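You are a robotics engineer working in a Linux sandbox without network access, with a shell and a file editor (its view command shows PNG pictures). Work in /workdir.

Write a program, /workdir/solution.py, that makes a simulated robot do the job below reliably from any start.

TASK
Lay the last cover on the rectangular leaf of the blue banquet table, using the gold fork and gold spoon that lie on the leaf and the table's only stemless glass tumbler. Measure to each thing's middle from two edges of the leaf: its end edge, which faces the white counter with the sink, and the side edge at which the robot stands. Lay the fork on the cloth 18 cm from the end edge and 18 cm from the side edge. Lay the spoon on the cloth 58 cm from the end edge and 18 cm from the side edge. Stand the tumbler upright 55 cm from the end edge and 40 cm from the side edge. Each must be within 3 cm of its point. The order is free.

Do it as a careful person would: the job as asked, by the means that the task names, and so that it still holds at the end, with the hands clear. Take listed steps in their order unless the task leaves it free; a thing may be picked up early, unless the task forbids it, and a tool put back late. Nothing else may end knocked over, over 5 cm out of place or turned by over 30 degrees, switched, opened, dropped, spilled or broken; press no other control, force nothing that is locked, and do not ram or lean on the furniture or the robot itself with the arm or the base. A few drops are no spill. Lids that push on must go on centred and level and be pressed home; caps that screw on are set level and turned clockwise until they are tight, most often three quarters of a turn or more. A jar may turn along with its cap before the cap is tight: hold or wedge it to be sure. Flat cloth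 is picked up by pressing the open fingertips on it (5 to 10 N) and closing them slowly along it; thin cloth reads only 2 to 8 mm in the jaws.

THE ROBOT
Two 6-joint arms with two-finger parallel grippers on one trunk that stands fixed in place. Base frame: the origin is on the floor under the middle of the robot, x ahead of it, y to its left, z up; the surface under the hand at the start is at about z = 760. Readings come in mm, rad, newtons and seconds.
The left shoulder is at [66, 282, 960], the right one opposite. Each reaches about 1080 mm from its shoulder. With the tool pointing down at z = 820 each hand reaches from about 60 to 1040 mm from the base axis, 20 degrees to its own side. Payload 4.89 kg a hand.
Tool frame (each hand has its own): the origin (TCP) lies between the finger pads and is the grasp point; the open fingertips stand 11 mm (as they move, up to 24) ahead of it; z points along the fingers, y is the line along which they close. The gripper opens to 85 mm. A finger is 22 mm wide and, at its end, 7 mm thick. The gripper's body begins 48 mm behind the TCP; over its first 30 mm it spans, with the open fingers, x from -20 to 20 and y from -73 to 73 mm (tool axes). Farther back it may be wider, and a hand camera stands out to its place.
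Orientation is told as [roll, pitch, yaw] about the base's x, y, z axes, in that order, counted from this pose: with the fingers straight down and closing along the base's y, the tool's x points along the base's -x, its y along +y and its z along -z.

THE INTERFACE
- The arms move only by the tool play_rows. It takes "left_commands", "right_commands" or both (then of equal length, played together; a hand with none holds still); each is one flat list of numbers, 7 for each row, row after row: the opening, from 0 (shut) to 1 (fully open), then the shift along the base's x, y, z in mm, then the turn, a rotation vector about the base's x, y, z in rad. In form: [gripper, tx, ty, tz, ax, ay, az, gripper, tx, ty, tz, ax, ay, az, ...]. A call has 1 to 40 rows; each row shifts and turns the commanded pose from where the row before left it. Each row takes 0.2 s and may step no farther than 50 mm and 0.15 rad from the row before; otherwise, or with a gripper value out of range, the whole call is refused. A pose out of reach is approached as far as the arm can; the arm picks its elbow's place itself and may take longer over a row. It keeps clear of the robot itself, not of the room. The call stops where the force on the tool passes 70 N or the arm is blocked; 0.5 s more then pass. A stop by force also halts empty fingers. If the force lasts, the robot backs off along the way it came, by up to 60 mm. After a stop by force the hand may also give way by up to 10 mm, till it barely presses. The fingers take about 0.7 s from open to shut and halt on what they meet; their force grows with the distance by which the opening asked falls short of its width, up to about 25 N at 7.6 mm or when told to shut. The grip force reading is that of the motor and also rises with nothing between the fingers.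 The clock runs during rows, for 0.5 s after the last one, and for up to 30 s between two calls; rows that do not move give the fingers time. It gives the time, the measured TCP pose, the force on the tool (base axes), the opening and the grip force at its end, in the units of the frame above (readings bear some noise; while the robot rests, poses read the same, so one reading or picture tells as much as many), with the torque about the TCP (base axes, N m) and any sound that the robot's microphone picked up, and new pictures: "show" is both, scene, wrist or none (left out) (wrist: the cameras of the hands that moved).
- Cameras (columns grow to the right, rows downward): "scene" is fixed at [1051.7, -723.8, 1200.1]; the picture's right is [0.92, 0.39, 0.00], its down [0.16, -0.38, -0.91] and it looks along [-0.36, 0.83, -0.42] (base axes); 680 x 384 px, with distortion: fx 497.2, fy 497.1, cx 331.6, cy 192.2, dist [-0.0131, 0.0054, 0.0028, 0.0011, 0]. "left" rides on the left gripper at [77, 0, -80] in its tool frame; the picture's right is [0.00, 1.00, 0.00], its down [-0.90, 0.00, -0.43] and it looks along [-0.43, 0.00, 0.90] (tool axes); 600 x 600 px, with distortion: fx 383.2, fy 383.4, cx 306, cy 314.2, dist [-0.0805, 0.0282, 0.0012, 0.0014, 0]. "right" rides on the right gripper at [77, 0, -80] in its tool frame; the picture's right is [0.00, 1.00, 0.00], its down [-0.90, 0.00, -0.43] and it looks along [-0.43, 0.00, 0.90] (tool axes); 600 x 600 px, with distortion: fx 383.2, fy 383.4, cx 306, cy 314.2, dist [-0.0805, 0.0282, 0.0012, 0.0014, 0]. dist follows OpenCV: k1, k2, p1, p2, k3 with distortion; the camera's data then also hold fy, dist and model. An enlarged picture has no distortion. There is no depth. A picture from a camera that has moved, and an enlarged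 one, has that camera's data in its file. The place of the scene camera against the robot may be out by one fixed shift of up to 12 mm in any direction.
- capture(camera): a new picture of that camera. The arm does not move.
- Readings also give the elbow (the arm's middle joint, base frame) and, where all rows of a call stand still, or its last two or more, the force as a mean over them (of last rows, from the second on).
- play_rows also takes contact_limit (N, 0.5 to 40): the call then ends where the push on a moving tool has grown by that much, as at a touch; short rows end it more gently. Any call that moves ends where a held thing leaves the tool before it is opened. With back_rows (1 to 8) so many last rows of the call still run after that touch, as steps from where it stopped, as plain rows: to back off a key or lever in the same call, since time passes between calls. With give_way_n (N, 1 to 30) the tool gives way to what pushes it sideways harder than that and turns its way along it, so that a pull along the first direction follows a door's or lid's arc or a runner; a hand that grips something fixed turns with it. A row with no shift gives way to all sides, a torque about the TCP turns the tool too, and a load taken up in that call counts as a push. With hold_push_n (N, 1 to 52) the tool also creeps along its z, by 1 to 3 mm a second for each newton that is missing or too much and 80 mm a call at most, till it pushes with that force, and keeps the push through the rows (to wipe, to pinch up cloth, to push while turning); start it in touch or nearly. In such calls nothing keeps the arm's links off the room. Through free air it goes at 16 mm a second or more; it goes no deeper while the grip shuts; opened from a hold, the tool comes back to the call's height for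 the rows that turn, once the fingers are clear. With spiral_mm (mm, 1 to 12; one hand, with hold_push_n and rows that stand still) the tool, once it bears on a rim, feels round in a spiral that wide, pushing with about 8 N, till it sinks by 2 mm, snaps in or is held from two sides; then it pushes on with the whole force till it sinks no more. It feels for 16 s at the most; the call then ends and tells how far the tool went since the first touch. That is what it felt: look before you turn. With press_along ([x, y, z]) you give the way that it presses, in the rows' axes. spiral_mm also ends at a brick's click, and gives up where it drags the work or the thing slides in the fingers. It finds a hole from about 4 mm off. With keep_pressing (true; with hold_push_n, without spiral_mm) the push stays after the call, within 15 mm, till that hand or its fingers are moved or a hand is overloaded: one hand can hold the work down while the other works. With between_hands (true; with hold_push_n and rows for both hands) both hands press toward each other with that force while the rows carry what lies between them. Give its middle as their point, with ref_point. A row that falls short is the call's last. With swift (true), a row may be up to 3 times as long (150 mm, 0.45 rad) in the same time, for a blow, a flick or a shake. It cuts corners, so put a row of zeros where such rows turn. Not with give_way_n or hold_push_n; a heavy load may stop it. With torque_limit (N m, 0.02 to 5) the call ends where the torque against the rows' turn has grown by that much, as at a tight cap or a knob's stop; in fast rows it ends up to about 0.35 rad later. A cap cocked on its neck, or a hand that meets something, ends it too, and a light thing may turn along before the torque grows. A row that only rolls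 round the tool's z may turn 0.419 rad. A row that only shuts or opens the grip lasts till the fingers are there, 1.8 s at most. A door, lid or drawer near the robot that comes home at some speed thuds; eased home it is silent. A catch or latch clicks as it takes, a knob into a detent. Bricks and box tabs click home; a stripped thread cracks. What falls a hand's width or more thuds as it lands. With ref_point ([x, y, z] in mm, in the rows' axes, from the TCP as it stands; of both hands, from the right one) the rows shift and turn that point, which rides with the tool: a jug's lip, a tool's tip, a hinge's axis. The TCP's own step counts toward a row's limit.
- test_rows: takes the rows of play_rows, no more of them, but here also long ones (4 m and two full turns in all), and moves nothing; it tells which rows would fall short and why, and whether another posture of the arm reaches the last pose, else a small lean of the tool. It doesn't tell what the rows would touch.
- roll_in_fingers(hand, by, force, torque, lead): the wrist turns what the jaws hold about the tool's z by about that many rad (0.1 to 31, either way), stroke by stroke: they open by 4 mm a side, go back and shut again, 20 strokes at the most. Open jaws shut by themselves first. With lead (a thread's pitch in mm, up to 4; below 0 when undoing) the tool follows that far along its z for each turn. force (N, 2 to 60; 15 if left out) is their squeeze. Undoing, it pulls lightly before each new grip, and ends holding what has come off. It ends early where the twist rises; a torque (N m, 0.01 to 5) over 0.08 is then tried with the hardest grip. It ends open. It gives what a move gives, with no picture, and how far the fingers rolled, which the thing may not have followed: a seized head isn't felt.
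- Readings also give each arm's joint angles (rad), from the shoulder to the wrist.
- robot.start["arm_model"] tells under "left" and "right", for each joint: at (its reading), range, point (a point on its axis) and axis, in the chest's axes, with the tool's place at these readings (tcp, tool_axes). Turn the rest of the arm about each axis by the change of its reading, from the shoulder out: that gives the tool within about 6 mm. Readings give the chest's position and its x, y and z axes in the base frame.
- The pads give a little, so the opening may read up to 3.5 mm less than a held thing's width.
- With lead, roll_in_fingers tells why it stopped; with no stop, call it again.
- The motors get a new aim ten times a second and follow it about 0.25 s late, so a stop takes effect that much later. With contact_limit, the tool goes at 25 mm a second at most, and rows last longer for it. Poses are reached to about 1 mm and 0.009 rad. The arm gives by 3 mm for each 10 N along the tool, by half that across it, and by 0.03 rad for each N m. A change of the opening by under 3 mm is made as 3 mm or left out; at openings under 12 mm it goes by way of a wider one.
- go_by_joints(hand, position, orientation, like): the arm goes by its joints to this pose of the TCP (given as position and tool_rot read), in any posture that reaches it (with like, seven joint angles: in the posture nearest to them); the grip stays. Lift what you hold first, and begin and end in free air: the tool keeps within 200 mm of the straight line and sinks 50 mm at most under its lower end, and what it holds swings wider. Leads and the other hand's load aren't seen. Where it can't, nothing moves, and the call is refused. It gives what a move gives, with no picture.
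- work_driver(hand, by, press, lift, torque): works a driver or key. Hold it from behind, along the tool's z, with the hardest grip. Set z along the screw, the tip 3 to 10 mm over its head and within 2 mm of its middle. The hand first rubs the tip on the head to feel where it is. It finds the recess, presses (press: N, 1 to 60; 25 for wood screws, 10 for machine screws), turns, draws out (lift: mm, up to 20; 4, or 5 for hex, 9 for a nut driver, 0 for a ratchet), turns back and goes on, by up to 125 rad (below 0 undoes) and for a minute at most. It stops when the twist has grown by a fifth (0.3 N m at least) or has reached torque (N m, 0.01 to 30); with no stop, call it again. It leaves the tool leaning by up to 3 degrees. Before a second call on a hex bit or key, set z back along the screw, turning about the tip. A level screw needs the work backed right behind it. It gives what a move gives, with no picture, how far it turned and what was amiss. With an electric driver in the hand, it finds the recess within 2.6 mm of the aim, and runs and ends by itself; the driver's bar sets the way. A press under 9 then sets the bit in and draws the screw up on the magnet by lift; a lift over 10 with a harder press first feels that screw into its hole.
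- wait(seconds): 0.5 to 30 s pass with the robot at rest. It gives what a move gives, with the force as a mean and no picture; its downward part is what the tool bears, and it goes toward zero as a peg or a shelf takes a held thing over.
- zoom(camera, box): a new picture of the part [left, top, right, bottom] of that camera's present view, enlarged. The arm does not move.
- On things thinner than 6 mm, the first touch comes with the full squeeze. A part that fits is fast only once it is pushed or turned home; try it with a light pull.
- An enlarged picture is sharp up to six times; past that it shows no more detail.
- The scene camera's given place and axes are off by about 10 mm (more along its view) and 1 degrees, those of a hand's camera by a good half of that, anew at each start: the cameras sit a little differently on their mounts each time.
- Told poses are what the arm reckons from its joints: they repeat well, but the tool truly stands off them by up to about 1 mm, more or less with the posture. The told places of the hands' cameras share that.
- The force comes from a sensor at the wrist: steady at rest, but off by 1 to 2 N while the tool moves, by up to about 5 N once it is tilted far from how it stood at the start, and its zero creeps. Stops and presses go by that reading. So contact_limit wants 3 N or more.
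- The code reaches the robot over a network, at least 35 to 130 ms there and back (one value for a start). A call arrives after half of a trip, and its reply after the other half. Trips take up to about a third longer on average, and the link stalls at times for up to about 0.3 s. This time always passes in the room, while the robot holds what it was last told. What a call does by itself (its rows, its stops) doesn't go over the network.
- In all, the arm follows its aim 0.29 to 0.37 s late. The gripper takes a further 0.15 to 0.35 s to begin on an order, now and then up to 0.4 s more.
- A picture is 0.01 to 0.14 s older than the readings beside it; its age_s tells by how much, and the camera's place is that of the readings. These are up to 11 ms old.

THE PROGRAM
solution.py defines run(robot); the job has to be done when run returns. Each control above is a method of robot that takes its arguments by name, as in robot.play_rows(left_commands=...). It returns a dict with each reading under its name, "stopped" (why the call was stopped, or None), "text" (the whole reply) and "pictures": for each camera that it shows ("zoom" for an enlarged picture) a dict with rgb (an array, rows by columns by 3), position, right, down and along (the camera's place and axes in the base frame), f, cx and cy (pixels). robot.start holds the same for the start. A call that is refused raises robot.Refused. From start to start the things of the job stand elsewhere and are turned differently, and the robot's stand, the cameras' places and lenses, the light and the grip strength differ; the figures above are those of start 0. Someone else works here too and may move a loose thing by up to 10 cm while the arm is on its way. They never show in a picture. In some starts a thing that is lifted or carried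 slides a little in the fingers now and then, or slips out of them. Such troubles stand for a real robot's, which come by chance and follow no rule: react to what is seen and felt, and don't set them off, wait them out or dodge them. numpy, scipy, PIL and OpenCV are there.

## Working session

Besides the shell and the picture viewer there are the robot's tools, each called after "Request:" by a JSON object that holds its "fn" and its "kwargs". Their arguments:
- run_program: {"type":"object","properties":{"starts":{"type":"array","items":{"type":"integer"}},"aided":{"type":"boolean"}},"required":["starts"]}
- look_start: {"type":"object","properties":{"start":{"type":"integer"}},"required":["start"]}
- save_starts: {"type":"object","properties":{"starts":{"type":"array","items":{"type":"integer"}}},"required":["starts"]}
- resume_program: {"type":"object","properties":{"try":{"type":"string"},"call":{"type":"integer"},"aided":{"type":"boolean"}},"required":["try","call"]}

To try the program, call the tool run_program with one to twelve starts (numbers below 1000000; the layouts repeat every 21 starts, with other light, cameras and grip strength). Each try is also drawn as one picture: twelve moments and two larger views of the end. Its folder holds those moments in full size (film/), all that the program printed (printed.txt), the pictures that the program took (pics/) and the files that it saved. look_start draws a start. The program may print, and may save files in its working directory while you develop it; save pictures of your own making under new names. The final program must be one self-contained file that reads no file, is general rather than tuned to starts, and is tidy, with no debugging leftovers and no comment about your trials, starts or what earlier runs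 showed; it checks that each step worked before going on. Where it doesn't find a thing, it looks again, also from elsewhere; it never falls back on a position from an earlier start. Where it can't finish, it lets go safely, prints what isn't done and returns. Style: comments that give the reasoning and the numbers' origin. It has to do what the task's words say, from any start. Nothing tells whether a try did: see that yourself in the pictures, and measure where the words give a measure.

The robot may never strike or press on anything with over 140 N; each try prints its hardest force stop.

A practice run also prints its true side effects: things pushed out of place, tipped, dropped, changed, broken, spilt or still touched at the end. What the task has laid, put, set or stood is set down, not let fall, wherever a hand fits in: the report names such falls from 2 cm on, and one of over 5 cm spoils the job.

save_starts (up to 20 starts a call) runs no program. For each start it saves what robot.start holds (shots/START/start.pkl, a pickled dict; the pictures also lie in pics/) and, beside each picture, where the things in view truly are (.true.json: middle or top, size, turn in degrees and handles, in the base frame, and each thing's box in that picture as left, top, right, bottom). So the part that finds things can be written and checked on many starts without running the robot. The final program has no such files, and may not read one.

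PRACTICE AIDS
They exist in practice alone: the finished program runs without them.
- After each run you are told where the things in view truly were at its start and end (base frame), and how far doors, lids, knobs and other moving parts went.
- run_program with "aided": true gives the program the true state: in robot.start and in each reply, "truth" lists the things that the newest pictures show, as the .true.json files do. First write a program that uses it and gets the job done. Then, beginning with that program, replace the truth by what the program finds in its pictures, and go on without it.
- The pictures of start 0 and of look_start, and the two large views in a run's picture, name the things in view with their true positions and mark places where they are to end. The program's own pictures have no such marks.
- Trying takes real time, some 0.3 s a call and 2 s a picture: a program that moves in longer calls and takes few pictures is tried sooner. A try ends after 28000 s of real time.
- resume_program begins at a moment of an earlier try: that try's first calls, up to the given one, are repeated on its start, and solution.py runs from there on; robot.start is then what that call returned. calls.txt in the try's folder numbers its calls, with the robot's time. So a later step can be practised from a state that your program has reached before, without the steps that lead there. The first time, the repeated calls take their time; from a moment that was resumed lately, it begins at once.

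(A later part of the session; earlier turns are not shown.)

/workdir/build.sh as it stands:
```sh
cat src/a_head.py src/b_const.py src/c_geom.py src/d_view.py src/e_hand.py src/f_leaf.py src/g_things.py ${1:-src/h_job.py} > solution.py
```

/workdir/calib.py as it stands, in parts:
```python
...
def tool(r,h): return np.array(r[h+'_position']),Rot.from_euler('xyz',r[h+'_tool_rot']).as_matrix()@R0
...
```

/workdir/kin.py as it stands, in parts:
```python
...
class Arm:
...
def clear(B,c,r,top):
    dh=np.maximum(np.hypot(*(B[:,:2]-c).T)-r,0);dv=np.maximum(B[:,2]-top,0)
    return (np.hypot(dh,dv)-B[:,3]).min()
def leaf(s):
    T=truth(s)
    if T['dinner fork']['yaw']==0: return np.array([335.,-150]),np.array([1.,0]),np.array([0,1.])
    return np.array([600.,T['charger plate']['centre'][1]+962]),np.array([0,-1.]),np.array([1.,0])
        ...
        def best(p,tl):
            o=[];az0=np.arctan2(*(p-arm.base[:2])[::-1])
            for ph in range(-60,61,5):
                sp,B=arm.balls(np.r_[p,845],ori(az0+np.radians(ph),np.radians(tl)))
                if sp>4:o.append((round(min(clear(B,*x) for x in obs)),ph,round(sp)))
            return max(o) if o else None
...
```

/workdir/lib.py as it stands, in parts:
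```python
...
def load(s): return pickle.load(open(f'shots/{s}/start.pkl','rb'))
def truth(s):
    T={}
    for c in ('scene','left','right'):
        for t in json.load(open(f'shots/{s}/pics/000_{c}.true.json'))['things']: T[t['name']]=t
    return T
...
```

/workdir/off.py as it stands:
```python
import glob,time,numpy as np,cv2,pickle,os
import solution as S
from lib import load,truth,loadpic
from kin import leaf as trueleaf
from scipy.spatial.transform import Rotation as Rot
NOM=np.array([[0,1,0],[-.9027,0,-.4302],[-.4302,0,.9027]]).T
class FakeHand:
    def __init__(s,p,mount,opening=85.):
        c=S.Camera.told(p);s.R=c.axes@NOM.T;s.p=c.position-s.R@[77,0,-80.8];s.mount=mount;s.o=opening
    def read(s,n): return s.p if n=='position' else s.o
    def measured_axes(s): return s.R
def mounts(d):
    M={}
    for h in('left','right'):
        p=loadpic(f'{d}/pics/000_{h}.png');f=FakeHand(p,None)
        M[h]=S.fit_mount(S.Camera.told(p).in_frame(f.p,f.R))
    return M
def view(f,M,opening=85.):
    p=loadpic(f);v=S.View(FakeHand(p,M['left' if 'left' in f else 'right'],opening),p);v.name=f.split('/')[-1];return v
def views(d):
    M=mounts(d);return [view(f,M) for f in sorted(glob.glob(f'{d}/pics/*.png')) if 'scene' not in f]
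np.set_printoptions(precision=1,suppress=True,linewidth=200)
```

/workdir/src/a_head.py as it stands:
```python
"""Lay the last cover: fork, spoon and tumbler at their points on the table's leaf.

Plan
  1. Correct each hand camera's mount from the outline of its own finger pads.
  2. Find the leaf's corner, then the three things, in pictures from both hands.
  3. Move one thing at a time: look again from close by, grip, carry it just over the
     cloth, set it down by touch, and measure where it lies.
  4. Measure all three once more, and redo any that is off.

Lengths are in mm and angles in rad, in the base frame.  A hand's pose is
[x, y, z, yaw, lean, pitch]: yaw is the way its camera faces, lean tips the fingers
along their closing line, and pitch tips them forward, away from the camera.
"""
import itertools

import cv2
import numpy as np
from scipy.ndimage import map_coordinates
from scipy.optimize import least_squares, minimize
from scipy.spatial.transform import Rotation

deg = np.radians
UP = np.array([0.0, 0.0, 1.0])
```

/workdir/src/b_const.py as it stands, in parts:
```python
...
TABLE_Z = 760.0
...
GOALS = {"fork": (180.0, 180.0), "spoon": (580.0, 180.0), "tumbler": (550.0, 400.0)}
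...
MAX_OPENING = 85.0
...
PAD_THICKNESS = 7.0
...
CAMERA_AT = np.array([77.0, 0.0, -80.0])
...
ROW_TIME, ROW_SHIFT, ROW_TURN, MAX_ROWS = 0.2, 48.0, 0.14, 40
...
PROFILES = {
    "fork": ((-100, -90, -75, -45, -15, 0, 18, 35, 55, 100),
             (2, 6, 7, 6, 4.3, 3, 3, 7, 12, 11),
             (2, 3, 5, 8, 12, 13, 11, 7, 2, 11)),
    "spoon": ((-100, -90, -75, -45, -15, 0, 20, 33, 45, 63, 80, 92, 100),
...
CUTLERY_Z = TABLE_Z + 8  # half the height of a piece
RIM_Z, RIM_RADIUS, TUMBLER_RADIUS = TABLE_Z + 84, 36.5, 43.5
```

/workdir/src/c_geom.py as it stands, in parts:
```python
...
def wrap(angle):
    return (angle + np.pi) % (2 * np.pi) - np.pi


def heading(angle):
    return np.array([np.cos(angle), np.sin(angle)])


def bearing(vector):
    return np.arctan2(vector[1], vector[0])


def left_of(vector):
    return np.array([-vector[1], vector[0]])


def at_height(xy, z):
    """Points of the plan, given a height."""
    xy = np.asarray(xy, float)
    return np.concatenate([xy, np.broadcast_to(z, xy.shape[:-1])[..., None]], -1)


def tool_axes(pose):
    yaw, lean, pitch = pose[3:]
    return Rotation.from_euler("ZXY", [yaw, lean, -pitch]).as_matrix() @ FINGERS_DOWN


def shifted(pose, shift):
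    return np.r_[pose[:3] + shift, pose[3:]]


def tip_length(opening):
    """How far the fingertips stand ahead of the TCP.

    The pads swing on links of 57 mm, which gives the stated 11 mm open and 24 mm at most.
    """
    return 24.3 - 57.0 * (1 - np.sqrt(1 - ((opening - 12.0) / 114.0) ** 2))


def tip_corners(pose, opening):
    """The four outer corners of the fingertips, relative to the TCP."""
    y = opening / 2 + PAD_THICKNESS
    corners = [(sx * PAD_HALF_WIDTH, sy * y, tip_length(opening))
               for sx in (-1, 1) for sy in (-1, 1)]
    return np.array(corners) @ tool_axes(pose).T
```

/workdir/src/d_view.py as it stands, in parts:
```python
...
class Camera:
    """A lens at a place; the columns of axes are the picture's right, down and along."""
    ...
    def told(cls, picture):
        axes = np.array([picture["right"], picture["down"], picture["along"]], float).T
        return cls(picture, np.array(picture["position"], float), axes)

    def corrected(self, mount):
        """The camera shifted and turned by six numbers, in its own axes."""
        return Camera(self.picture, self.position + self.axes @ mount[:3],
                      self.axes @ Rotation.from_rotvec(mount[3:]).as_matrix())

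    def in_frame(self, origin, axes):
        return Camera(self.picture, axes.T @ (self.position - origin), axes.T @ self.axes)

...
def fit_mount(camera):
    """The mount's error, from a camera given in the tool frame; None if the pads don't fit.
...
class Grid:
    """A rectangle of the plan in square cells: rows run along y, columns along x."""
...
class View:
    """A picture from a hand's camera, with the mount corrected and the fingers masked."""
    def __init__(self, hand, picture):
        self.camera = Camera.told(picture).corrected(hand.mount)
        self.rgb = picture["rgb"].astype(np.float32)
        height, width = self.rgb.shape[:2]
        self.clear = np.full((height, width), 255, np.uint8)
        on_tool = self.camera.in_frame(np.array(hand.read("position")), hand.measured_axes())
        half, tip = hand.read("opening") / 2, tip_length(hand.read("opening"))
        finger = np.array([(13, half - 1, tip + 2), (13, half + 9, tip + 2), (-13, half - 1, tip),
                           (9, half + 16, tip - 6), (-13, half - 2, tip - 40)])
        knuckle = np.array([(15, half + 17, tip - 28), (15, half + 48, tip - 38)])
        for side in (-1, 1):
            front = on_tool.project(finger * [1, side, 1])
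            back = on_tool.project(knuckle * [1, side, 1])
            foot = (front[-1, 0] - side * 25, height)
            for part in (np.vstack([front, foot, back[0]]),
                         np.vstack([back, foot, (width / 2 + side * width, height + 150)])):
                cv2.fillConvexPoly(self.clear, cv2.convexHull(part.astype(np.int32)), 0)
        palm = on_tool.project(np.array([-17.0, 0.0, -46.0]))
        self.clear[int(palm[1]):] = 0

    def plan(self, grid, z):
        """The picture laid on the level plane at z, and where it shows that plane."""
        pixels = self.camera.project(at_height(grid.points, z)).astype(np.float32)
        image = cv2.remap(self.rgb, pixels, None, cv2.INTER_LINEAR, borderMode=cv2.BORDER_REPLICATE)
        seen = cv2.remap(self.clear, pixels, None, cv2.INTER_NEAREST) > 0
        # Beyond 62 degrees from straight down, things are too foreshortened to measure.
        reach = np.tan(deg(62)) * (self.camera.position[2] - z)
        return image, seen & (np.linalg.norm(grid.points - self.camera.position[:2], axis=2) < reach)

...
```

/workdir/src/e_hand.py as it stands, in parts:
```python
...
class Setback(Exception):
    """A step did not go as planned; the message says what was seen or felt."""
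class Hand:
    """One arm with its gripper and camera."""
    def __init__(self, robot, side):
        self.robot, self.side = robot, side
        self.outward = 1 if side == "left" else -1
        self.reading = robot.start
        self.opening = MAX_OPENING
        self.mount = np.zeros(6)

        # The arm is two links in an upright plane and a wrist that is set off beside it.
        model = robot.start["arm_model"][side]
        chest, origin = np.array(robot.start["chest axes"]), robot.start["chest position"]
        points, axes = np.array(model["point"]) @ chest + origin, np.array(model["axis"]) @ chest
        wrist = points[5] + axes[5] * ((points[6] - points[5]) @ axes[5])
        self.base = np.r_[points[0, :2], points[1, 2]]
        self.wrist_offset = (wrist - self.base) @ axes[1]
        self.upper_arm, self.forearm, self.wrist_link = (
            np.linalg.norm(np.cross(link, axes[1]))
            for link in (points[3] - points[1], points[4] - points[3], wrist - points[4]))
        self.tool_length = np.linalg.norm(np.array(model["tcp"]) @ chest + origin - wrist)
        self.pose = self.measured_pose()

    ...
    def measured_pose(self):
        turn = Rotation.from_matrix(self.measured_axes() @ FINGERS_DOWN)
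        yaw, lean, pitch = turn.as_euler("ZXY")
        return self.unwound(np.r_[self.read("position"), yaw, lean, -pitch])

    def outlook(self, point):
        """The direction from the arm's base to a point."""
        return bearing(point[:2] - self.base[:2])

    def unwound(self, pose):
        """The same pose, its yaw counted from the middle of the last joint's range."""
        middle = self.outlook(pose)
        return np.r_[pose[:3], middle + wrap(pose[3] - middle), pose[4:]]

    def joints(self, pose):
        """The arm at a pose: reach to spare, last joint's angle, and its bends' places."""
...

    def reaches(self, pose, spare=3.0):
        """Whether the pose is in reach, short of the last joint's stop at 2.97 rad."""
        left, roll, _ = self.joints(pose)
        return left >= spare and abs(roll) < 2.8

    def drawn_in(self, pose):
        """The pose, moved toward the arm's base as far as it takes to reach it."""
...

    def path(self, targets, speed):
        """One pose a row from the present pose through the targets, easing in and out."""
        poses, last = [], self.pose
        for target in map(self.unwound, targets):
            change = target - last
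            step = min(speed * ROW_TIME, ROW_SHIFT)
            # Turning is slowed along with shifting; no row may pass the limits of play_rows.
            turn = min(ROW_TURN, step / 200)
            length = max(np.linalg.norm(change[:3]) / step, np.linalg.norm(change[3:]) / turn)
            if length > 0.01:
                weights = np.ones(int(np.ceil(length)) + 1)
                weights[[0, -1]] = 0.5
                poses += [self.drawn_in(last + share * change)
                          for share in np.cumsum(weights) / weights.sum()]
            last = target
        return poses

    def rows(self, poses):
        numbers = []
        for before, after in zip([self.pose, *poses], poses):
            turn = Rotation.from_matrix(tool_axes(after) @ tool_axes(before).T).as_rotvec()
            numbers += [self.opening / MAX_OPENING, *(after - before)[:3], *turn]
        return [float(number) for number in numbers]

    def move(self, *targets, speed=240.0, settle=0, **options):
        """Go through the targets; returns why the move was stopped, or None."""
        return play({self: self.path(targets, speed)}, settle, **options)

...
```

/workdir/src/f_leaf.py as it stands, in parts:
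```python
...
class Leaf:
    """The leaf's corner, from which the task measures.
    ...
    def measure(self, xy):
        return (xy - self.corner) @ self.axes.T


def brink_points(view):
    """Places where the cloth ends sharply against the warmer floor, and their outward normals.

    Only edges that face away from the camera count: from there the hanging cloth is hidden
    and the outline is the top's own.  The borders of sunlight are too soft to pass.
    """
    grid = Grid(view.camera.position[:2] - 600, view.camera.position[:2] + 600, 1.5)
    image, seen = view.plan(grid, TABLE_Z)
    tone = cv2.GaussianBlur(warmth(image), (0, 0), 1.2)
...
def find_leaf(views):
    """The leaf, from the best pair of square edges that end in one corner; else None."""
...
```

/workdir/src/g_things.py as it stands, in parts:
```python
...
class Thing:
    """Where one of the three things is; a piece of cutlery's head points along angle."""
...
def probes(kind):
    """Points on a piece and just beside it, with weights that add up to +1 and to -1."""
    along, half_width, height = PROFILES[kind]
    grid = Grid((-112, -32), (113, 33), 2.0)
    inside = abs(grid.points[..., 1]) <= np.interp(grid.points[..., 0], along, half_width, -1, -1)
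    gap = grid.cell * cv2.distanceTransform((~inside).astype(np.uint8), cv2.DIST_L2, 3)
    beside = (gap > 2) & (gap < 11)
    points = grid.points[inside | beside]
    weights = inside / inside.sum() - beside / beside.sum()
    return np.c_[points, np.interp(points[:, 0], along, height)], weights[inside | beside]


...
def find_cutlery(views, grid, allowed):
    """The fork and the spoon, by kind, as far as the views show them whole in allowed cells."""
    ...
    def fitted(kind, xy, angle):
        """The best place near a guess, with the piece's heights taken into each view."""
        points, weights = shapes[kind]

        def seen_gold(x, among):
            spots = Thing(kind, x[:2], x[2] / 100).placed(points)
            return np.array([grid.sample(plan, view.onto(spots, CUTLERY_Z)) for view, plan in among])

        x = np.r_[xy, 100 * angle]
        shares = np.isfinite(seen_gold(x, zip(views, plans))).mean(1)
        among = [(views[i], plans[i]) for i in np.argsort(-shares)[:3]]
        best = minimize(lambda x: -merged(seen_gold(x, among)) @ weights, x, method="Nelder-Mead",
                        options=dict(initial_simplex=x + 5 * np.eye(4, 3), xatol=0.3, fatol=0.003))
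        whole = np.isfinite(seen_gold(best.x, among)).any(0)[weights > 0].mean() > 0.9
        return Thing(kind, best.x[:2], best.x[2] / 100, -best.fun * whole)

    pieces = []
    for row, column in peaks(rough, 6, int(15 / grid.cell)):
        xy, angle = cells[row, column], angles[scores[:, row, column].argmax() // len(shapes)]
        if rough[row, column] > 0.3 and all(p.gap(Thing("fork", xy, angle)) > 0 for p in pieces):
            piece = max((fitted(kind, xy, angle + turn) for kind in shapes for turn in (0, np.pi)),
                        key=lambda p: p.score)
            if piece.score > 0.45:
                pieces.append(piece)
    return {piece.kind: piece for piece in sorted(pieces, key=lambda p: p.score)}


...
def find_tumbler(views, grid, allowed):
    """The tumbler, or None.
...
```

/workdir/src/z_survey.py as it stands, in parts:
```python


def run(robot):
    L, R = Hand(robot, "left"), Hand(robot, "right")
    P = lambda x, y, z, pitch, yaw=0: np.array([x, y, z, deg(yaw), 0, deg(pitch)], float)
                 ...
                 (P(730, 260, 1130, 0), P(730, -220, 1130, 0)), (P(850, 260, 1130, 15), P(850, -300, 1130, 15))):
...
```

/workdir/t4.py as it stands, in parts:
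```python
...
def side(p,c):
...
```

View /workdir/tmp/a.png

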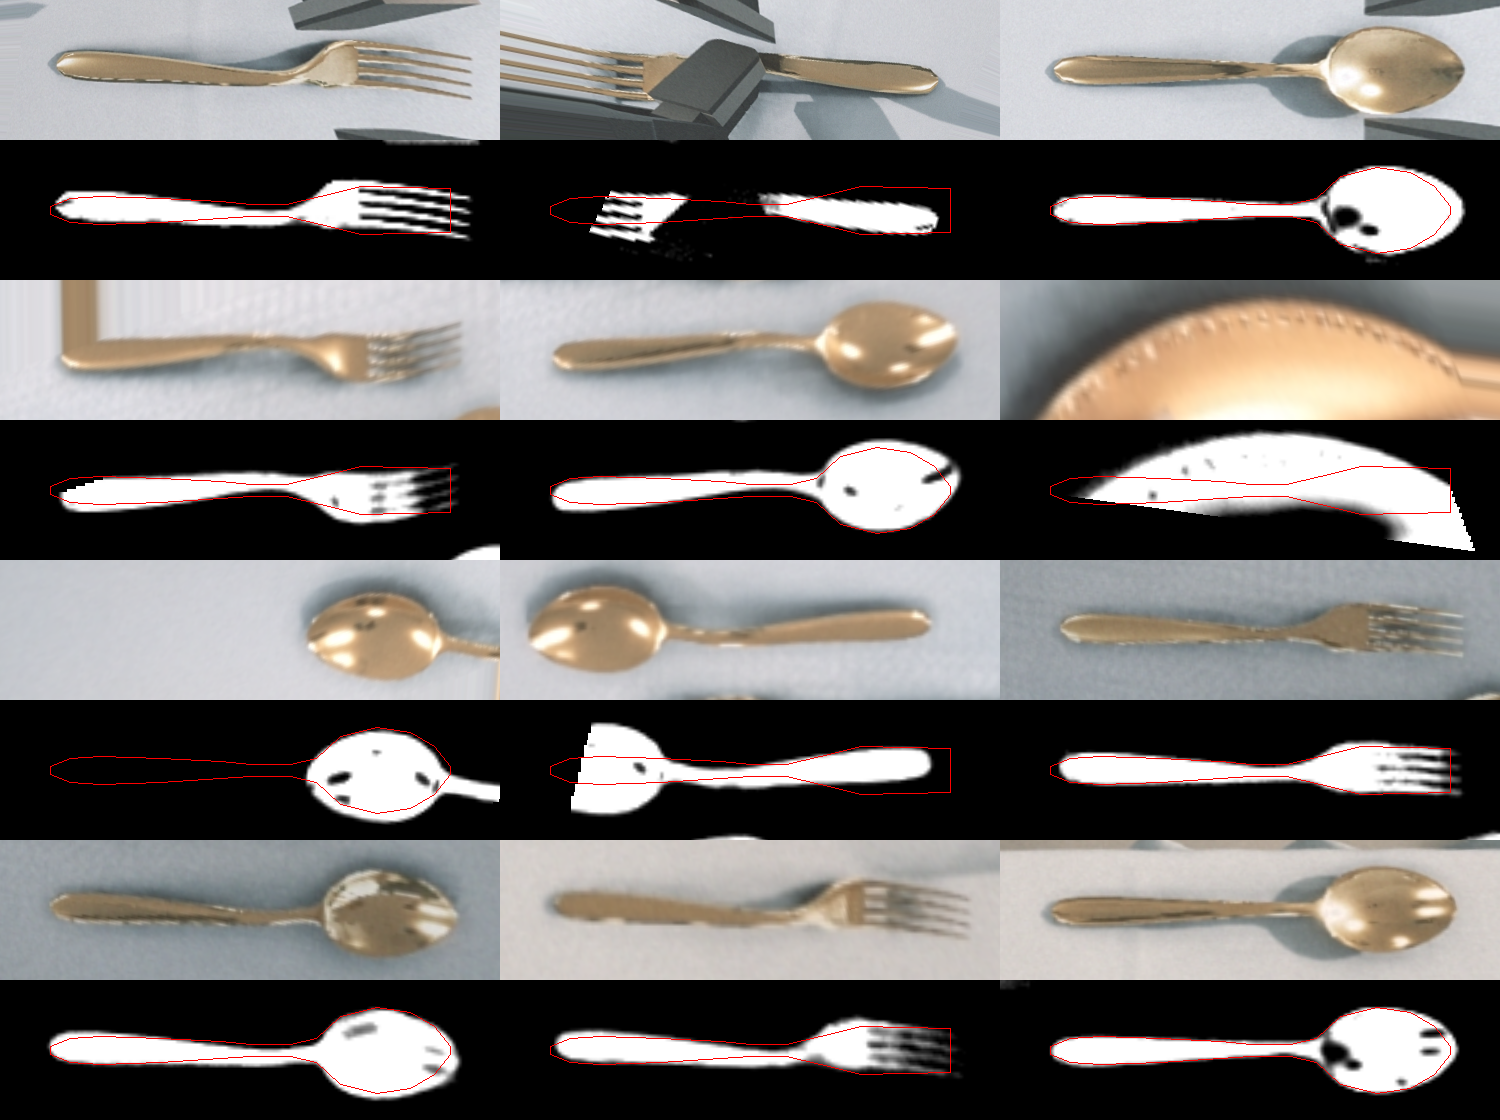

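```bash
cd /workdir && python - <<'EOF'
import re
p='src/g_things.py';s=open(p).read()
s=s.replace('''    """Points on a piece and just beside it, with weights that add up to +1 and to -1."""''','''    """Points on a piece and just beside it, with weights that add up to +1 and to -1.

    Every cross-section counts alike, so that a bowl alone does not pass for a spoon.
    """''')
s=s.replace('''    weights = inside / inside.sum() - beside / beside.sum()
''','''    share = inside / np.maximum(inside.sum(0), 1)
    weights = share / share.sum() - beside / beside.sum()
''')
s=s.replace('''        whole = np.isfinite(seen_gold(best.x, among)).any(0)[weights > 0].mean() > 0.9
''','''        seen = np.isfinite(seen_gold(best.x, among)).any(0)
        whole = min(seen[weights > 0].mean(), seen[weights < 0].mean()) > 0.92
''')
s=s.replace("piece.score > 0.45","piece.score > 0.6")
open(p,'w').write(s)
p='src/b_const.py';s=open(p).read()
s=s.replace('''(-100, -90, -75, -45, -15, 0, 18, 35, 55, 100),
             (2, 6, 7, 6, 4.3, 3, 3, 7, 12, 11),
             (2, 3, 5, 8, 12, 13, 11, 7, 2, 11)),''','''(-100, -90, -75, -45, -15, 0, 18, 30, 43, 55, 100),
             (2, 6, 7, 6, 4.3, 3, 3, 7, 12, 12.5, 12),
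             (2, 3, 5, 8, 12, 13, 11, 8, 4, 2, 11)),''')
open(p,'w').write(s)
EOF
sh build.sh src/z_survey.py; python t7.py; python t8.py
```

```text
0 1.7 0.6 | fork [2.  3.6] -0 0.75 | spoon [-1.1  3.9] -0 0.87 | tumbler [2.  0.3] 90 2.99 | 
1 1.7 0.5 | fork [2.6 1.8] -0 0.81 | spoon [1.5 1.1] -0 0.91 | tumbler [0.7 0.8] 90 3.82 | 
13 1.6 0.5 | fork [-4.4  3.2] -0 0.74 | spoon [-1.2  1.9] -0 0.76 | tumbler [4.8 2.3] 0 1.00 | 
19 1.6 0.5 | fork [-0.  -0.2] -0 0.92 | spoon [ 2.6 -0.6] -0 0.93 | tumbler [ 1.5 -0.5] 90 2.00 | 
2 1.8 0.5 | fork [-1.1 -0.4] -0 0.89 | spoon [-0.6 -0.4] -0 0.94 | tumbler [-0.9  0.5] 90 1.53 | 
28 1.6 0.5 | fork [-1.2 -1.1] -0 0.85 | spoon [-1.2 -0.9] 0 0.93 | tumbler [ 1.4 -1.2] 0 1.00 | 
3 1.6 0.5 | fork [0.  1.4] 0 0.86 | spoon [0.3 0.9] -0 0.92 | tumbler [0.1 0.1] 90 1.61 | 
34 1.6 0.5 | fork [-1.   0.5] -0 0.84 | spoon [-0.4  0.7] 0 0.91 | tumbler [-0.4  0.2] 0 1.78 | 
4 1.6 0.5 | fork [0.4 2.1] 0 0.74 | spoon [0.2 1.1] -0 0.85 | tumbler [1.8 2.1] 90 1.00 | 
5 1.7 0.5 | fork [0.  0.7] 0 0.77 | spoon [-0.1  1. ] 0 0.82 | tumbler [0.6 2.1] 90 2.93 | 
6 1.6 0.5 | fork [-0.5  4.9] 0 0.88 | spoon [2.  2.1] -0 0.91 | tumbler [1.1 0.5] 90 2.99 | 
7 1.6 0.5 | fork [-2.3  1.9] -0 0.87 | spoon [0.4 2.4] 0 0.91 | tumbler [3.4 1.9] 0 0.85 | 
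runs/007_start1 002_left {'fork': (array([1071.7,  222.4]), 270, np.float64(0.84))}
runs/007_start1 005_left {}
runs/007_start1 008_left {}
runs/007_start1 013_left {'spoon': (array([735.1,  45.7]), 270, np.float64(0.91))}
runs/009_start7 005_left {'spoon': (array([765.4, -21.6]), 0, np.float64(0.94))}
runs/009_start7 006_left {}
runs/009_start7 003_left {}
runs/009_start7 005_right {'fork': (array([706.4, -75.3]), 0, np.float64(0.89)), 'spoon': (array([762.1, -23.3]), 0, np.float64(0.95))}
runs/009_start0 005_left {'fork': (array([944.1,  -8.1]), 270, np.float64(0.8)), 'spoon': (array([615.6, 144.4]), 270, np.float64(0.9))}
runs/009_start0 005_right {}
runs/009_start0 006_left {'fork': (array([943.7,  -6.9]), 270, np.float64(0.83))}
runs/009_start0 003_right {}
```

```bash
cd /workdir && python - <<'EOF'
p='src/e_hand.py';s=open(p).read()
s=s.replace('''        self.mount = np.zeros(6)
''','''        self.mount = None
''')
s=s.replace('''    def reaches(self, pose, spare=3.0):
        """Whether the pose is in reach, short of the last joint's stop at 2.97 rad."""
        left, roll, _ = self.joints(pose)
        return left >= spare and abs(roll) < 2.8
''','''    def reaches(self, pose):
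        """Whether the pose is in reach, with room for a last correction.

        The last joint has its stops at 2.97 rad either way.
        """
        spare, roll, _ = self.joints(pose)
        return spare >= LAST_CORRECTION + 3 and abs(roll) < 2.7
''')
s=s.replace('''    def path(self, targets, speed):
        """One pose a row from the present pose through the targets, easing in and out."""
        poses, last = [], self.pose
''','''    def path(self, start, targets, speed):
        """One pose a row through the targets, easing in and out."""
        poses, last = [], self.unwound(start)
''')
a=s.index('    def move(self');
s=s[:a]+'''    def move(self, *targets, speed=FREE_SPEED):
        """Go through the targets; anything that stops the arm is a setback."""
        stopped = play({self: self.path(self.pose, targets, speed)})
        if stopped:
            raise Setback(f"the {self.side} hand was stopped: {stopped}")

    def feel(self, target, force):
        """Go slowly to the target or to a touch; returns the distance that is left."""
        play({self: self.path(self.pose, [target], FEEL_SPEED)}, contact_limit=force)
        return np.linalg.norm((self.measured_pose() - target)[:3])

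    def grip(self, opening):
        """Drive the jaws to an opening, and return the one at which they halt."""
        self.opening = opening
        play({self: []}, settle=2)
        return self.read("opening")

    def way_to(self, target):
        """The path to a pose; any but a short one goes over the tallest things."""
        change = self.unwound(target) - self.pose
        targets = [target]
        if np.linalg.norm(change[:2]) > 80 or np.linalg.norm(change[3:]) > deg(30):
            targets = [raised(pose, max(TRAVEL_Z - pose[2], 0)) for pose in (self.pose, target)]
            targets.append(target)
        return self.path(self.pose, targets, FREE_SPEED)

    def view(self):
        """The picture that came with the last reading; the first good one sets the mount."""
        picture = self.reading["pictures"][self.side]
        if self.mount is None:
            self.mount = fit_mount(Camera.told(picture).in_frame(np.array(self.read("position")),
                                                                 self.measured_axes()))
        return View(self, picture)


def play(paths, settle=0, show="none", **options):
    """Play the paths of one or both hands, then some still rows; returns any reason to stop."""
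    count = max(len(path) for path in paths.values()) + settle
    paths = {hand: path + [(path or [hand.pose])[-1]] * (count - len(path))
             for hand, path in paths.items()}
    for first in range(0, count, MAX_ROWS):
        parts = {hand: path[first:first + MAX_ROWS] for hand, path in paths.items()}
        commands = {f"{hand.side}_commands": hand.rows(part) for hand, part in parts.items()}
        reply = next(iter(paths)).robot.play_rows(
            **commands, **options, show=show if first + MAX_ROWS >= count else "none")
        for hand, part in parts.items():
            hand.reading = reply
            # Rows count from the commanded pose, which a stop brings back to the tool.
            hand.pose = hand.measured_pose() if reply["stopped"] else part[-1]
        if reply["stopped"]:
            return reply["stopped"]
    return None


def look_from(poses):
    """Take one or both hands to their poses with open jaws, and return what they see."""
    for hand in poses:
        hand.opening = MAX_OPENING
    # One still row lets the arm catch up: a picture may be older than its readings.
    stopped = play({hand: hand.way_to(pose) for hand, pose in poses.items()}, 1, "wrist")
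    if stopped:
        raise Setback(f"an arm was stopped on its way: {stopped}")
    return [hand.view() for hand in poses]
'''
open(p,'w').write(s)

p='src/d_view.py';s=open(p).read()
s=s.replace('''        self.camera = Camera.told(picture).corrected(hand.mount)
''','''        self.camera = Camera.told(picture)
        if hand.mount is not None:
            self.camera = self.camera.corrected(hand.mount)
''')
s=s.replace('Beyond 62 degrees','Beyond 66 degrees').replace('np.tan(deg(62))','np.tan(deg(66))')
open(p,'w').write(s)

p='src/c_geom.py';s=open(p).read()
s=s.replace('''def tip_length(opening):''','''def raised(pose, height):
    return shifted(pose, height * UP)


def tip_length(opening):''')
open(p,'w').write(s)

p='src/b_const.py';s=open(p).read()
s+='''
# ---- Moving ----
FREE_SPEED, CARRY_SPEED, FEEL_SPEED = 240.0, 70.0, 25.0
TRAVEL_Z = TABLE_Z + 260  # the tallest things in reach are stemmed glasses of 205 mm
LAST_CORRECTION = 6.0
CUTLERY_OPENING, HOOK_OPENING = 26.0, 34.0
TIP_GAP = 3.0
ACCEPTED_MISS = 12.0
MAX_STEPS = 24
'''
open(p,'w').write(s)
EOF
cat > src/h_plan.py <<'EOF'


# ======================================================================================
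# Planning a move
# ======================================================================================

class Grip:
    """How one kind of thing is held."""

    def __init__(self, open_to, shut_to, holds, approach, lift):
        self.open_to, self.shut_to, self.holds = open_to, shut_to, holds
        self.approach, self.lift = approach, lift


# Cutlery is taken by its neck, which reads 8 to 12 mm in the jaws.
CUTLERY_GRIP = Grip(open_to=26.0, shut_to=0.0, holds=(3.0, 17.0), approach=25.0, lift=15.0)
# The tumbler's belly is wider than the jaws, so it is taken 15 mm under its rim, where it
# measures 79 mm.  Asking for 68 mm gives the full squeeze and no more travel than that needs.
TUMBLER_GRIP = Grip(open_to=MAX_OPENING, shut_to=68.0, holds=(73.0, 84.0), approach=35.0, lift=12.0)
# Two fingers apart, behind a piece's neck, draw it along without turning it.
HOOK = Grip(open_to=34.0, shut_to=None, holds=None, approach=25.0, lift=0.0)


class Move:
    """One hand takes one thing at pick, and goes with it through the poses of route."""

    def __init__(self, hand, thing, grip, pick, route):
        self.hand, self.thing, self.grip, self.pick, self.route = hand, thing, grip, pick, route

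    def thing_at(self, pose):
        """Where the thing is when the hand that holds it is at this pose."""
        turn = pose[3] - self.pick[3]
        x, y = self.thing.xy - self.pick[:2]
        return Thing(self.thing.kind, pose[:2] + x * heading(turn) + y * left_of(heading(turn)),
                     self.thing.angle + turn)

    def is_clear(self, others):
        """Whether hand and thing keep off the others from the approach to the release."""
        if not others:
            return True
        poses = self.hand.path(self.pick, self.route, 100.0)
        # A thing that lies tight against another only has to come no nearer.
        gap = min(15.0, min(self.thing.gap(other) for other in others) - 1)
        return (all(self.thing_at(pose).gap(other) > gap for pose in poses for other in others)
                and all(clearance(pose, self.grip.open_to, others) > 2 for pose in [self.pick, *poses]))


def clearance(pose, opening, things):
    """The least distance from the hand to the things; the hand is taken as a set of balls."""
    y, tip = opening / 2 + PAD_THICKNESS / 2, tip_length(opening)
    finger = [(x, y, tip - 3, 4) for x in (-8, 0, 8)] + [(0, y + 10, -15, 22), (0, 50, -60, 33)]
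    body = [(0, 0, -80, 50), (0, 0, -140, 55), (85, 0, -95, 28)]
    balls = np.array(finger + [(x, -y, z, r) for x, y, z, r in finger] + body)
    centres = (pose[:3] + balls[:, :3] @ tool_axes(pose).T)[:, None]
    discs = np.concatenate([thing.discs() for thing in things])
    beside = np.linalg.norm(centres[..., :2] - discs[:, :2], axis=2) - discs[:, 3]
    above = centres[..., 2] - discs[:, 2]
    return (np.hypot(np.maximum(beside, 0), np.maximum(above, 0)) - balls[:, 3:]).min()


def viewing_pose(point, turn, distance, off_fingers):
    """The pose that has a point before its camera, so far off the fingers' direction."""
    pose = np.r_[point, turn]
    sight = CAMERA_AT + distance * np.array([-np.sin(off_fingers), 0, np.cos(off_fingers)])
    return shifted(pose, -tool_axes(pose) @ sight)


def close_look(thing, pose):
    """A pose over a grip's, and turned like it, from which the whole thing shows.

    At 210 mm and 22 degrees a piece lies between the picture's top and the fingers.  A hand
    that is pitched far forward goes higher, so that it looks down by 40 degrees at least.
    """
    point = at_height(thing.xy, RIM_Z if thing.kind == "tumbler" else CUTLERY_Z)
    return viewing_pose(point, pose[3:], 210.0, min(deg(22), deg(50) - pose[5]))


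def wide_look(hand, xy):
    """A pose from which the cloth shows for 200 mm round a point; pitched if that is far."""
    for pitch in deg(np.arange(0, 36, 5)):
        pose = viewing_pose(at_height(xy, TABLE_Z), (hand.outlook(xy), 0, pitch),
                            420 / np.cos(pitch + deg(13)), deg(13))
        if hand.reaches(pose):
            break
    return pose


def within_reach(hand, grip, pose):
    return hand.reaches(pose) and hand.reaches(raised(pose, grip.approach))


def neck_pose(piece, turn, lean, pitch):
    """The jaws round a piece's middle, their lowest corner just over the cloth."""
    pose = np.array([*piece.xy, NECK_Z, piece.angle + turn, lean, pitch])
    fingers = tool_axes(pose)[:, 2]
    too_low = TABLE_Z + TIP_GAP - NECK_Z - tip_corners(pose, CUTLERY_GRIP.open_to)[:, 2].min()
    return shifted(pose, fingers * too_low / fingers[2])


def cutlery_grips(hands, piece, goal):
    """Hand, pick and place for a piece, the most upright first.

    Tilting the fingers outward adds reach.  Both ends get the same tilt, so the piece stays
    level.  A lean lifts one fingertip, which past 12 degrees has little pad under the neck.
    """
    options = []
    for hand, turn, lean, pitch in itertools.product(
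            hands, (0, np.pi), deg(np.arange(-12, 13, 3)), deg(np.arange(-30, 31, 5))):
        far = max(np.linalg.norm(end.xy - hand.base[:2]) for end in (piece, goal))
        options.append((2 * abs(lean) + abs(pitch) + 0.05 * turn + far / 2000, hand, turn, lean, pitch))
    for _, hand, *tilt in sorted(options, key=lambda option: option[0]):
        pick, place = neck_pose(piece, *tilt), neck_pose(goal, *tilt)
        if within_reach(hand, CUTLERY_GRIP, pick) and within_reach(hand, CUTLERY_GRIP, place):
            yield hand, pick, place


def tumbler_grips(hands, tumbler, goal, bare):
    """Hand, pick and place for the tumbler, the best first.

    Pitched forward, the wrist comes lower than the stemmed glasses and mills round the leaf.
    So the hand is swung, as far as reach allows, to bring it toward the bare point.
    """
    options = []
    for hand, pitch in itertools.product(hands, deg(np.arange(20, 66, 5))):
        ends = []
        for end in (tumbler, goal):
            poses = [np.array([*end.xy, RIM_Z, hand.outlook(end.xy) + swing, 0, pitch])
                     for swing in deg(np.arange(-45, 46, 5))]
            ends.append(min(((np.linalg.norm(hand.joints(pose)[2][2, :2] - bare), pose)
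                             for pose in poses if within_reach(hand, TUMBLER_GRIP, pose)),
                            key=lambda end: end[0], default=None))
        if all(ends):
            options.append((pitch + ends[0][0] / 400, hand, ends[0][1], ends[1][1]))
    return [option[1:] for option in sorted(options, key=lambda option: option[0])]


def plan_carry(hands, leaf, thing, goal, others):
    """A move that carries a thing to a goal, round the others and not over them; or None."""
    if any(goal.gap(other) < 25 for other in others):
        return None
    if thing.kind == "tumbler":
        grip, grips = TUMBLER_GRIP, tumbler_grips(hands, thing, goal, leaf.point(*BARE_POINT))
    else:
        grip, grips = CUTLERY_GRIP, cutlery_grips(hands, thing, goal)
    grips = (g for g in grips
             if not others or min(clearance(end, grip.open_to, others) for end in g[1:]) > 2)
    detours = sorted(leaf.spots(), key=lambda xy: np.linalg.norm([xy - thing.xy, xy - goal.xy], axis=1).sum())
    for hand, pick, place in itertools.islice(grips, 3):
        routes = [[place]] + [[np.r_[xy, end[2:]], place] for xy in detours for end in (pick, place)]
        for route in routes:
            move = Move(hand, thing, grip, pick, route)
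            if all(map(hand.reaches, route)) and move.is_clear(others):
                return move
    return None


def plan_drag(hands, piece, others):
    """A move that draws a piece 60 mm nearer, where it lies across the edge of reach; or None.

    Fingers that are pitched forward reach 100 mm farther than those that can grip it.  Past
    45 degrees the camera would come down on the cloth.
    """
    hand = min(hands, key=lambda hand: np.linalg.norm(piece.xy - hand.base[:2]))
    yaw = min((piece.angle + np.pi / 2, piece.angle - np.pi / 2),
              key=lambda yaw: abs(wrap(yaw - hand.outlook(piece.xy))))
    for pitch in deg(np.arange(25, 46, 2.5)):
        # The lowest corners go 21 mm beyond the piece, so the sloping fingers pass over it.
        pose = np.array([*piece.xy + 21 * heading(yaw), TABLE_Z + TIP_GAP, yaw, 0, pitch])
        corners = tip_corners(pose, HOOK.open_to)
        pose = shifted(pose, -corners[np.argsort(corners[:, 2])[:2]].mean(0))
        move = Move(hand, piece, HOOK, pose, [shifted(pose, at_height(-70 * heading(yaw), 0))])
        if within_reach(hand, HOOK, pose) and move.is_clear(others):
            return move
    return None
EOF
cat > src/i_job.py <<'EOF'


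# ======================================================================================
# The job
# ======================================================================================

def carry(move):
    """Grip the thing, carry it just over the cloth and set it down.

    It never goes higher than it must, so a slip from the fingers does no harm.
    """
    hand, grip, kind = move.hand, move.grip, move.thing.kind

    def check_hold(when):
        if not grip.holds[0] < hand.read("opening") < grip.holds[1]:
            raise Setback(f"the jaws read {hand.read('opening'):.1f} mm {when} the {kind}")

    hand.grip(grip.shut_to)
    try:
        check_hold("on closing round")
        hand.move(raised(move.pick, grip.lift), speed=FEEL_SPEED)
        check_hold("after lifting")
        hand.move(*[raised(pose, grip.lift) for pose in move.route], speed=CARRY_SPEED)
        check_hold("after carrying")
    finally:
        # Whatever is still held goes down to the height it came from before the jaws open.
        if hand.read("opening") > grip.holds[0] and hand.pose[2] > move.pick[2] + 1:
            hand.feel(np.r_[hand.pose[:2], move.pick[2] - 1, hand.pose[3:]], 3.0)
        hand.grip(grip.open_to)


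def drag(move):
    """Draw the piece along with the open fingers, and ease off it."""
    short = move.hand.feel(move.route[-1], 8.0)
    move.hand.move(shifted(move.hand.pose, at_height(12 * heading(move.pick[3]), 0)), speed=CARRY_SPEED)
    if short > 10:
        raise Setback(f"the {move.thing.kind} met something while it was drawn nearer")


class Job:
    def __init__(self, robot):
        self.hands = [Hand(robot, "left"), Hand(robot, "right")]
        self.leaf = None
        self.things = {}  # by kind, as last seen

    # ---- Looking ----

    def rest(self, *hands):
        """Take the hands up and to their own sides, clear of the table and of each other."""
        for hand in hands:
            pose = np.array([500, 450 * hand.outward, 1100, 0, 0, 0], float)
            stopped = play({hand: hand.way_to(pose)})
            if stopped:
                raise Setback(f"the {hand.side} hand was stopped: {stopped}")

    def look_with(self, hand, pose):
        self.rest(*[other for other in self.hands if other is not hand])
        return look_from({hand: pose})

    def look_at(self, xy):
        hand = min(self.hands, key=lambda hand: np.linalg.norm(xy - hand.base[:2]))
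        return self.look_with(hand, wide_look(hand, xy))

    def spot(self, views, middle, radius):
        """Note which of the three things the views show round a point; returns their kinds."""
        grid = Grid(middle - radius, middle + radius, 1.5)
        found = find_cutlery(views, grid, self.leaf.holds)
        tumbler = find_tumbler(views, grid, self.leaf.holds)
        if tumbler:
            found["tumbler"] = tumbler
        self.things.update(found)
        print("  saw", {k: (self.leaf.measure(t.xy).round(1).tolist(), round(np.degrees(wrap(t.angle - self.leaf.angle))), round(float(t.score), 2)) for k, t in found.items()})  # DEBUG
        return set(found)

    def survey(self):
        """Find the leaf and what lies on it."""
        for hand in self.hands:
            hand.view()
        views = []
        for stations in SURVEY:
            views += look_from({hand: np.array([x, y, z, 0, 0, deg(pitch)])
                                for hand, (x, y, z, pitch) in zip(self.hands, stations)})
        self.leaf = find_leaf(views)
        if self.leaf is None:
            raise Setback("the leaf's corner was not found")
        print("leaf", self.leaf.corner.round(1), np.degrees(self.leaf.angle).round(2))  # DEBUG
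        # Now that it is known roughly, look at each edge from where it shows best.
        for point in ((150, 250), (430, 130)):
            views += self.look_at(self.leaf.point(*point))
        self.leaf = find_leaf(views) or self.leaf
        print("leaf", self.leaf.corner.round(1), np.degrees(self.leaf.angle).round(2))  # DEBUG
        self.spot(views, self.leaf.point(600, 330), 680)

    def search(self, kind, last_seen=None):
        """Look for a thing where it was last, then all over the leaf."""
        self.things.pop(kind, None)
        places = [self.leaf.point(*point) for point in SEARCH]
        if last_seen is not None:
            places = [last_seen] + sorted(places, key=lambda xy: np.linalg.norm(xy - last_seen))
        for xy in places:
            if kind in self.spot(self.look_at(xy), xy, 400):
                return
        print(f"The {kind} is nowhere to be seen.")

    # ---- Deciding ----

    def goal(self, kind):
        """As in any cover, the cutlery lies square to the side edge with its handles toward it."""
        return Thing(kind, self.leaf.point(*GOALS[kind]), self.leaf.angle + np.pi / 2)

    def miss(self, kind):
        if kind not in self.things:
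            return np.inf
        return np.linalg.norm(self.things[kind].xy - self.goal(kind).xy)

    def pending(self):
        return [kind for kind in GOALS if self.miss(kind) > ACCEPTED_MISS]

    def moves(self):
        """Moves that help, the most direct first; None for each that is not possible.

        The tumbler comes last, so that no hand has to work beside it once it stands.
        """
        todo = [(thing, [other for other in self.things.values() if other is not thing])
                for thing in map(self.things.get, self.pending()) if thing]
        for thing, others in todo:
            goal = self.goal(thing.kind)
            if thing.kind != "tumbler" and not any(cutlery_grips(self.hands, thing, goal)):
                yield plan_drag(self.hands, thing, others)
            else:
                yield plan_carry(self.hands, self.leaf, thing, goal, others)
        # Each is in another's way: put one aside, clear of all goals.
        for thing, others in todo:
            goals = [self.goal(other.kind) for other in others]
            for xy in sorted(self.leaf.spots(), key=lambda xy: np.linalg.norm(xy - thing.xy)):
                aside = Thing(thing.kind, xy, thing.angle)
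                if np.linalg.norm(xy - thing.xy) > 50 and all(aside.gap(t) > 60 for t in goals + others):
                    yield plan_carry(self.hands, self.leaf, thing, aside, others)

    # ---- Doing ----

    def look_closely(self, hand, thing, pose):
        """Measure a thing from just over a grip's pose; returns whether it showed there."""
        views = self.look_with(hand, close_look(thing, pose))
        if thing.kind in self.spot(views, thing.xy, 260):
            return True
        self.search(thing.kind, thing.xy)
        return False

    def make(self, move):
        """Make a move, unless a last look shows that it has to be planned afresh."""
        hand, kind, grip = move.hand, move.thing.kind, move.grip
        print(kind, hand.side, "hook" if grip is HOOK else "", np.r_[move.pick[:3], np.degrees(move.pick[3:])].round().tolist(), len(move.route), round(hand.reading["time"]))  # DEBUG
        if not self.look_closely(hand, move.thing, move.pick):
            return
        seen, others = self.things[kind], [t for t in self.things.values() if t.kind != kind]
        shift, turn = seen.xy - move.thing.xy, wrap(seen.angle - move.thing.angle)
        move = Move(hand, seen, grip, move.pick + [*shift, 0, turn, 0, 0], move.route)
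        if np.linalg.norm(shift) > LAST_CORRECTION or abs(turn) > deg(5) or not move.is_clear(others):
            return

        hand.opening = grip.open_to
        hand.move(raised(move.pick, grip.approach), speed=FREE_SPEED / 2)
        try:
            short = hand.feel(move.pick, 4.0)
            if short > 3:
                raise Setback(f"the fingers met something {short:.0f} mm over the {kind}'s grip")
            drag(move) if grip is HOOK else carry(move)
        except Setback as setback:
            print(f"Trying again: {setback}.")
        # Straight up off the thing, then see where it has come to lie.
        end = hand.pose
        self.things.pop(kind)
        hand.move(raised(end, grip.approach + 10), speed=CARRY_SPEED)
        self.look_closely(hand, move.thing_at(end), end)

    def inspect(self):
        """Measure all three once more from above."""
        unseen = set(GOALS)
        for kind in GOALS:
            if kind in unseen:
                xy = self.things[kind].xy
                unseen -= self.spot(self.look_at(xy), xy, 400)
                if kind in unseen:
                    self.search(kind, xy)

    def work(self):
        for _ in range(MAX_STEPS):
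            if not self.pending():
                self.inspect()
                if not self.pending():
                    return
            for kind in GOALS:
                if kind not in self.things:
                    self.search(kind)
            move = next(filter(None, self.moves()), None)
            if move is None:
                raise Setback("no safe move is left")
            self.make(move)


def run(robot):
    job = Job(robot)
    try:
        job.survey()
        job.work()
    except (Setback, robot.Refused) as setback:
        print(f"Giving up: {setback}.")
    job.rest(*job.hands)
    for kind in GOALS:
        if kind not in job.things:
            print(f"Not done: the {kind} was not found.")
        else:
            print(f"{'Done' if job.miss(kind) < 30 else 'Not done'}: "
                  f"the {kind} is {job.miss(kind):.0f} mm from its point.")
EOF
python - <<'EOF'
p='/workdir/src/f_leaf.py';s=open(p).read()
s=s.replace('''        return (xy - self.corner) @ self.axes.T
''','''        return (xy - self.corner) @ self.axes.T

    def holds(self, xy):
        """Whether points lie on the cloth, and no farther from the side edge than an arm reaches."""
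        from_end, from_side = np.moveaxis(self.measure(xy), -1, 0)
        return (from_end > 0) & (from_side > -30) & (from_side < 740)

    def spots(self):
        """Places on the leaf, which is 700 mm wide, with room for a piece to turn."""
        return [self.point(a, b) for a in range(120, 700, 70) for b in range(120, 500, 70)]
''')
open(p,'w').write(s)
p='/workdir/src/b_const.py';s=open(p).read()
s=s.replace("CUTLERY_OPENING, HOOK_OPENING = 26.0, 34.0\n","")
s+='''NECK_Z = TABLE_Z + 12
BARE_POINT = (450.0, 250.0)
SURVEY = (((570, 60, 1095, -25), (570, -380, 1095, -25)),
          ((725, 300, 1095, -25), (725, -150, 1095, -25)),
          ((730, 260, 1130, 0), (730, -220, 1130, 0)),
          ((850, 260, 1130, 15), (850, -300, 1130, 15)))
SEARCH = ((250, 120), (600, 120), (900, 280), (900, 560), (600, 450), (250, 450))
'''
open(p,'w').write(s)
EOF
cat > build.sh <<'EOF'
cat src/a_head.py src/b_const.py src/c_geom.py src/d_view.py src/e_hand.py src/f_leaf.py src/g_things.py src/h_plan.py ${1:-src/i_job.py} > solution.py
EOF
sh build.sh
cat > t9.py <<'EOF'
# offline: plans for all layouts, with true clearances to the fixed neighbours
from off import *
import kin,sys
class Rb:
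    def __init__(s,st): s.start=st
NM={'fork':'dinner fork','spoon':'soup spoon','tumbler':'water glass'}
def setup(s):
    st=load(s);J=S.Job(Rb(st));O,ea,eb=trueleaf(s);J.leaf=S.Leaf(O,S.bearing(ea));T=truth(s)
    J.things={k:S.Thing(k,T[n]['centre'][:2],J.leaf.angle if k!='tumbler' else 0) for k,n in NM.items()}
    return st,J
def simulate(st,J,verbose=True):
    L=J.leaf.point;obs=[(L(1187,30),39,965),(L(971,30),45,835),(L(515,827),28,940),(L(962,-18),151,780)]
    A={h:kin.Arm(st,h) for h in('left','right')};out=[];worst=1e9;t=time.process_time()
    for _ in range(8):
        if not J.pending():break
        m=next(filter(None,J.moves()),None)
        if m is None: out.append('STUCK '+str(J.pending()));break
        poses=[m.pick]+m.hand.path(m.pick,m.route,100.)+[m.hand.drawn_in(S.close_look(m.thing,m.pick))]
        c=min(kin.clear(A[m.hand.side].balls(p[:3],S.tool_axes(p))[1],*o) for p in poses for o in obs);worst=min(worst,c)
        e=m.thing_at(m.route[-1]);J.things[e.kind]=e
        out.append(f"{e.kind[0]}{m.hand.side[0]}{'H' if m.grip is S.HOOK else ''}{len(m.route)} y{np.degrees(S.wrap(m.pick[3])):.0f}>{np.degrees(S.wrap(m.route[-1][3])):.0f} l{np.degrees(m.pick[4]):.0f} p{np.degrees(m.pick[5]):.0f} c{c:.0f}")
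    return out,worst,time.process_time()-t
if __name__=='__main__':
    for s in range(21):
        st,J=setup(s);o,w,t=simulate(st,J);print(s,f'{t:.1f}s',' | '.join(o))
EOF
python t9.py
```

```text
0 0.2s fl1 y-90>0 l12 p10 c427 | sr1 y-90>0 l0 p0 c225 | tr1 y-37>-0 l0 p25 c167
1 0.2s flH1 y0>0 l0 p40 c391 | fl1 y-90>0 l12 p0 c431 | sr1 y-90>0 l0 p0 c225 | tr1 y-35>7 l0 p30 c162
2 0.4s sl1 y-90>0 l0 p0 c233 | flH1 y0>0 l0 p38 c376 | fl1 y-90>0 l6 p10 c441 | tr1 y-45>-0 l0 p25 c176
3 0.2s flH1 y0>0 l0 p25 c430 | fl1 y-90>0 l0 p5 c477 | sr1 y-90>0 l0 p0 c224 | tr1 y-51>-0 l0 p25 c135
4 0.2s fl2 y-90>0 l0 p0 c234 | sl1 y-90>0 l0 p0 c233 | tr1 y-48>20 l0 p35 c100
5 0.2s fl1 y-90>0 l0 p5 c407 | sr1 y-90>0 l0 p0 c225 | tr1 y-41>7 l0 p30 c124
6 0.2s fl1 y-90>0 l0 p0 c472 | sr1 y-90>0 l0 p0 c215 | tr1 y-38>20 l0 p35 c142
7 0.7s sl2 y0>90 l-3 p-10 c250 | fr1 y0>90 l0 p0 c413 | tl1 y7>33 l0 p45 c30
8 0.2s fl1 y-90>0 l9 p10 c405 | sr1 y-90>0 l0 p0 c221 | tr1 y-36>20 l0 p35 c162
9 0.2s fl1 y-90>0 l0 p0 c497 | sr1 y-90>0 l0 p0 c155 | tr1 y-42>7 l0 p30 c130
10 0.2s fl1 y-90>0 l0 p0 c377 | sr1 y-90>0 l0 p0 c227 | tr1 y-40>20 l0 p35 c123
11 0.2s fl1 y-90>0 l0 p0 c487 | sr1 y-90>0 l0 p0 c198 | tr1 y-47>20 l0 p35 c106
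12 0.3s fl1 y-90>0 l12 p30 c410 | sr1 y-90>0 l0 p0 c226 | tr1 y-41>7 l0 p30 c167
13 0.1s fl1 y0>90 l0 p0 c363 | sl1 y0>90 l-3 p-10 c250 | tl1 y21>33 l0 p35 c82
14 0.2s fl2 y-90>0 l0 p0 c214 | sr1 y-90>0 l0 p0 c225 | tr1 y-51>-0 l0 p25 c146
15 0.2s fl1 y-90>0 l0 p0 c509 | sr1 y-90>0 l0 p0 c226 | tr1 y-39>7 l0 p30 c107
16 1.0s sl1 y-90>0 l0 p5 c228 | fr1 y-90>-90 l6 p-30 c146 | fl1 y-90>0 l0 p0 c505 | tr1 y-15>-13 l0 p40 c119
17 0.2s fl1 y-90>0 l0 p0 c412 | sl1 y-90>0 l6 p5 c218 | tr1 y-49>20 l0 p35 c72
18 0.2s fl1 y-90>0 l3 p5 c461 | sr1 y-90>0 l0 p0 c226 | tr1 y-40>7 l0 p30 c146
19 0.2s fl1 y-90>0 l0 p0 c469 | sr1 y-90>0 l0 p0 c224 | tr1 y-48>-0 l0 p25 c118
20 0.2s fl1 y-90>0 l0 p0 c332 | sl1 y-90>0 l0 p0 c233 | tr1 y-10>-5 l0 p45 c100
```

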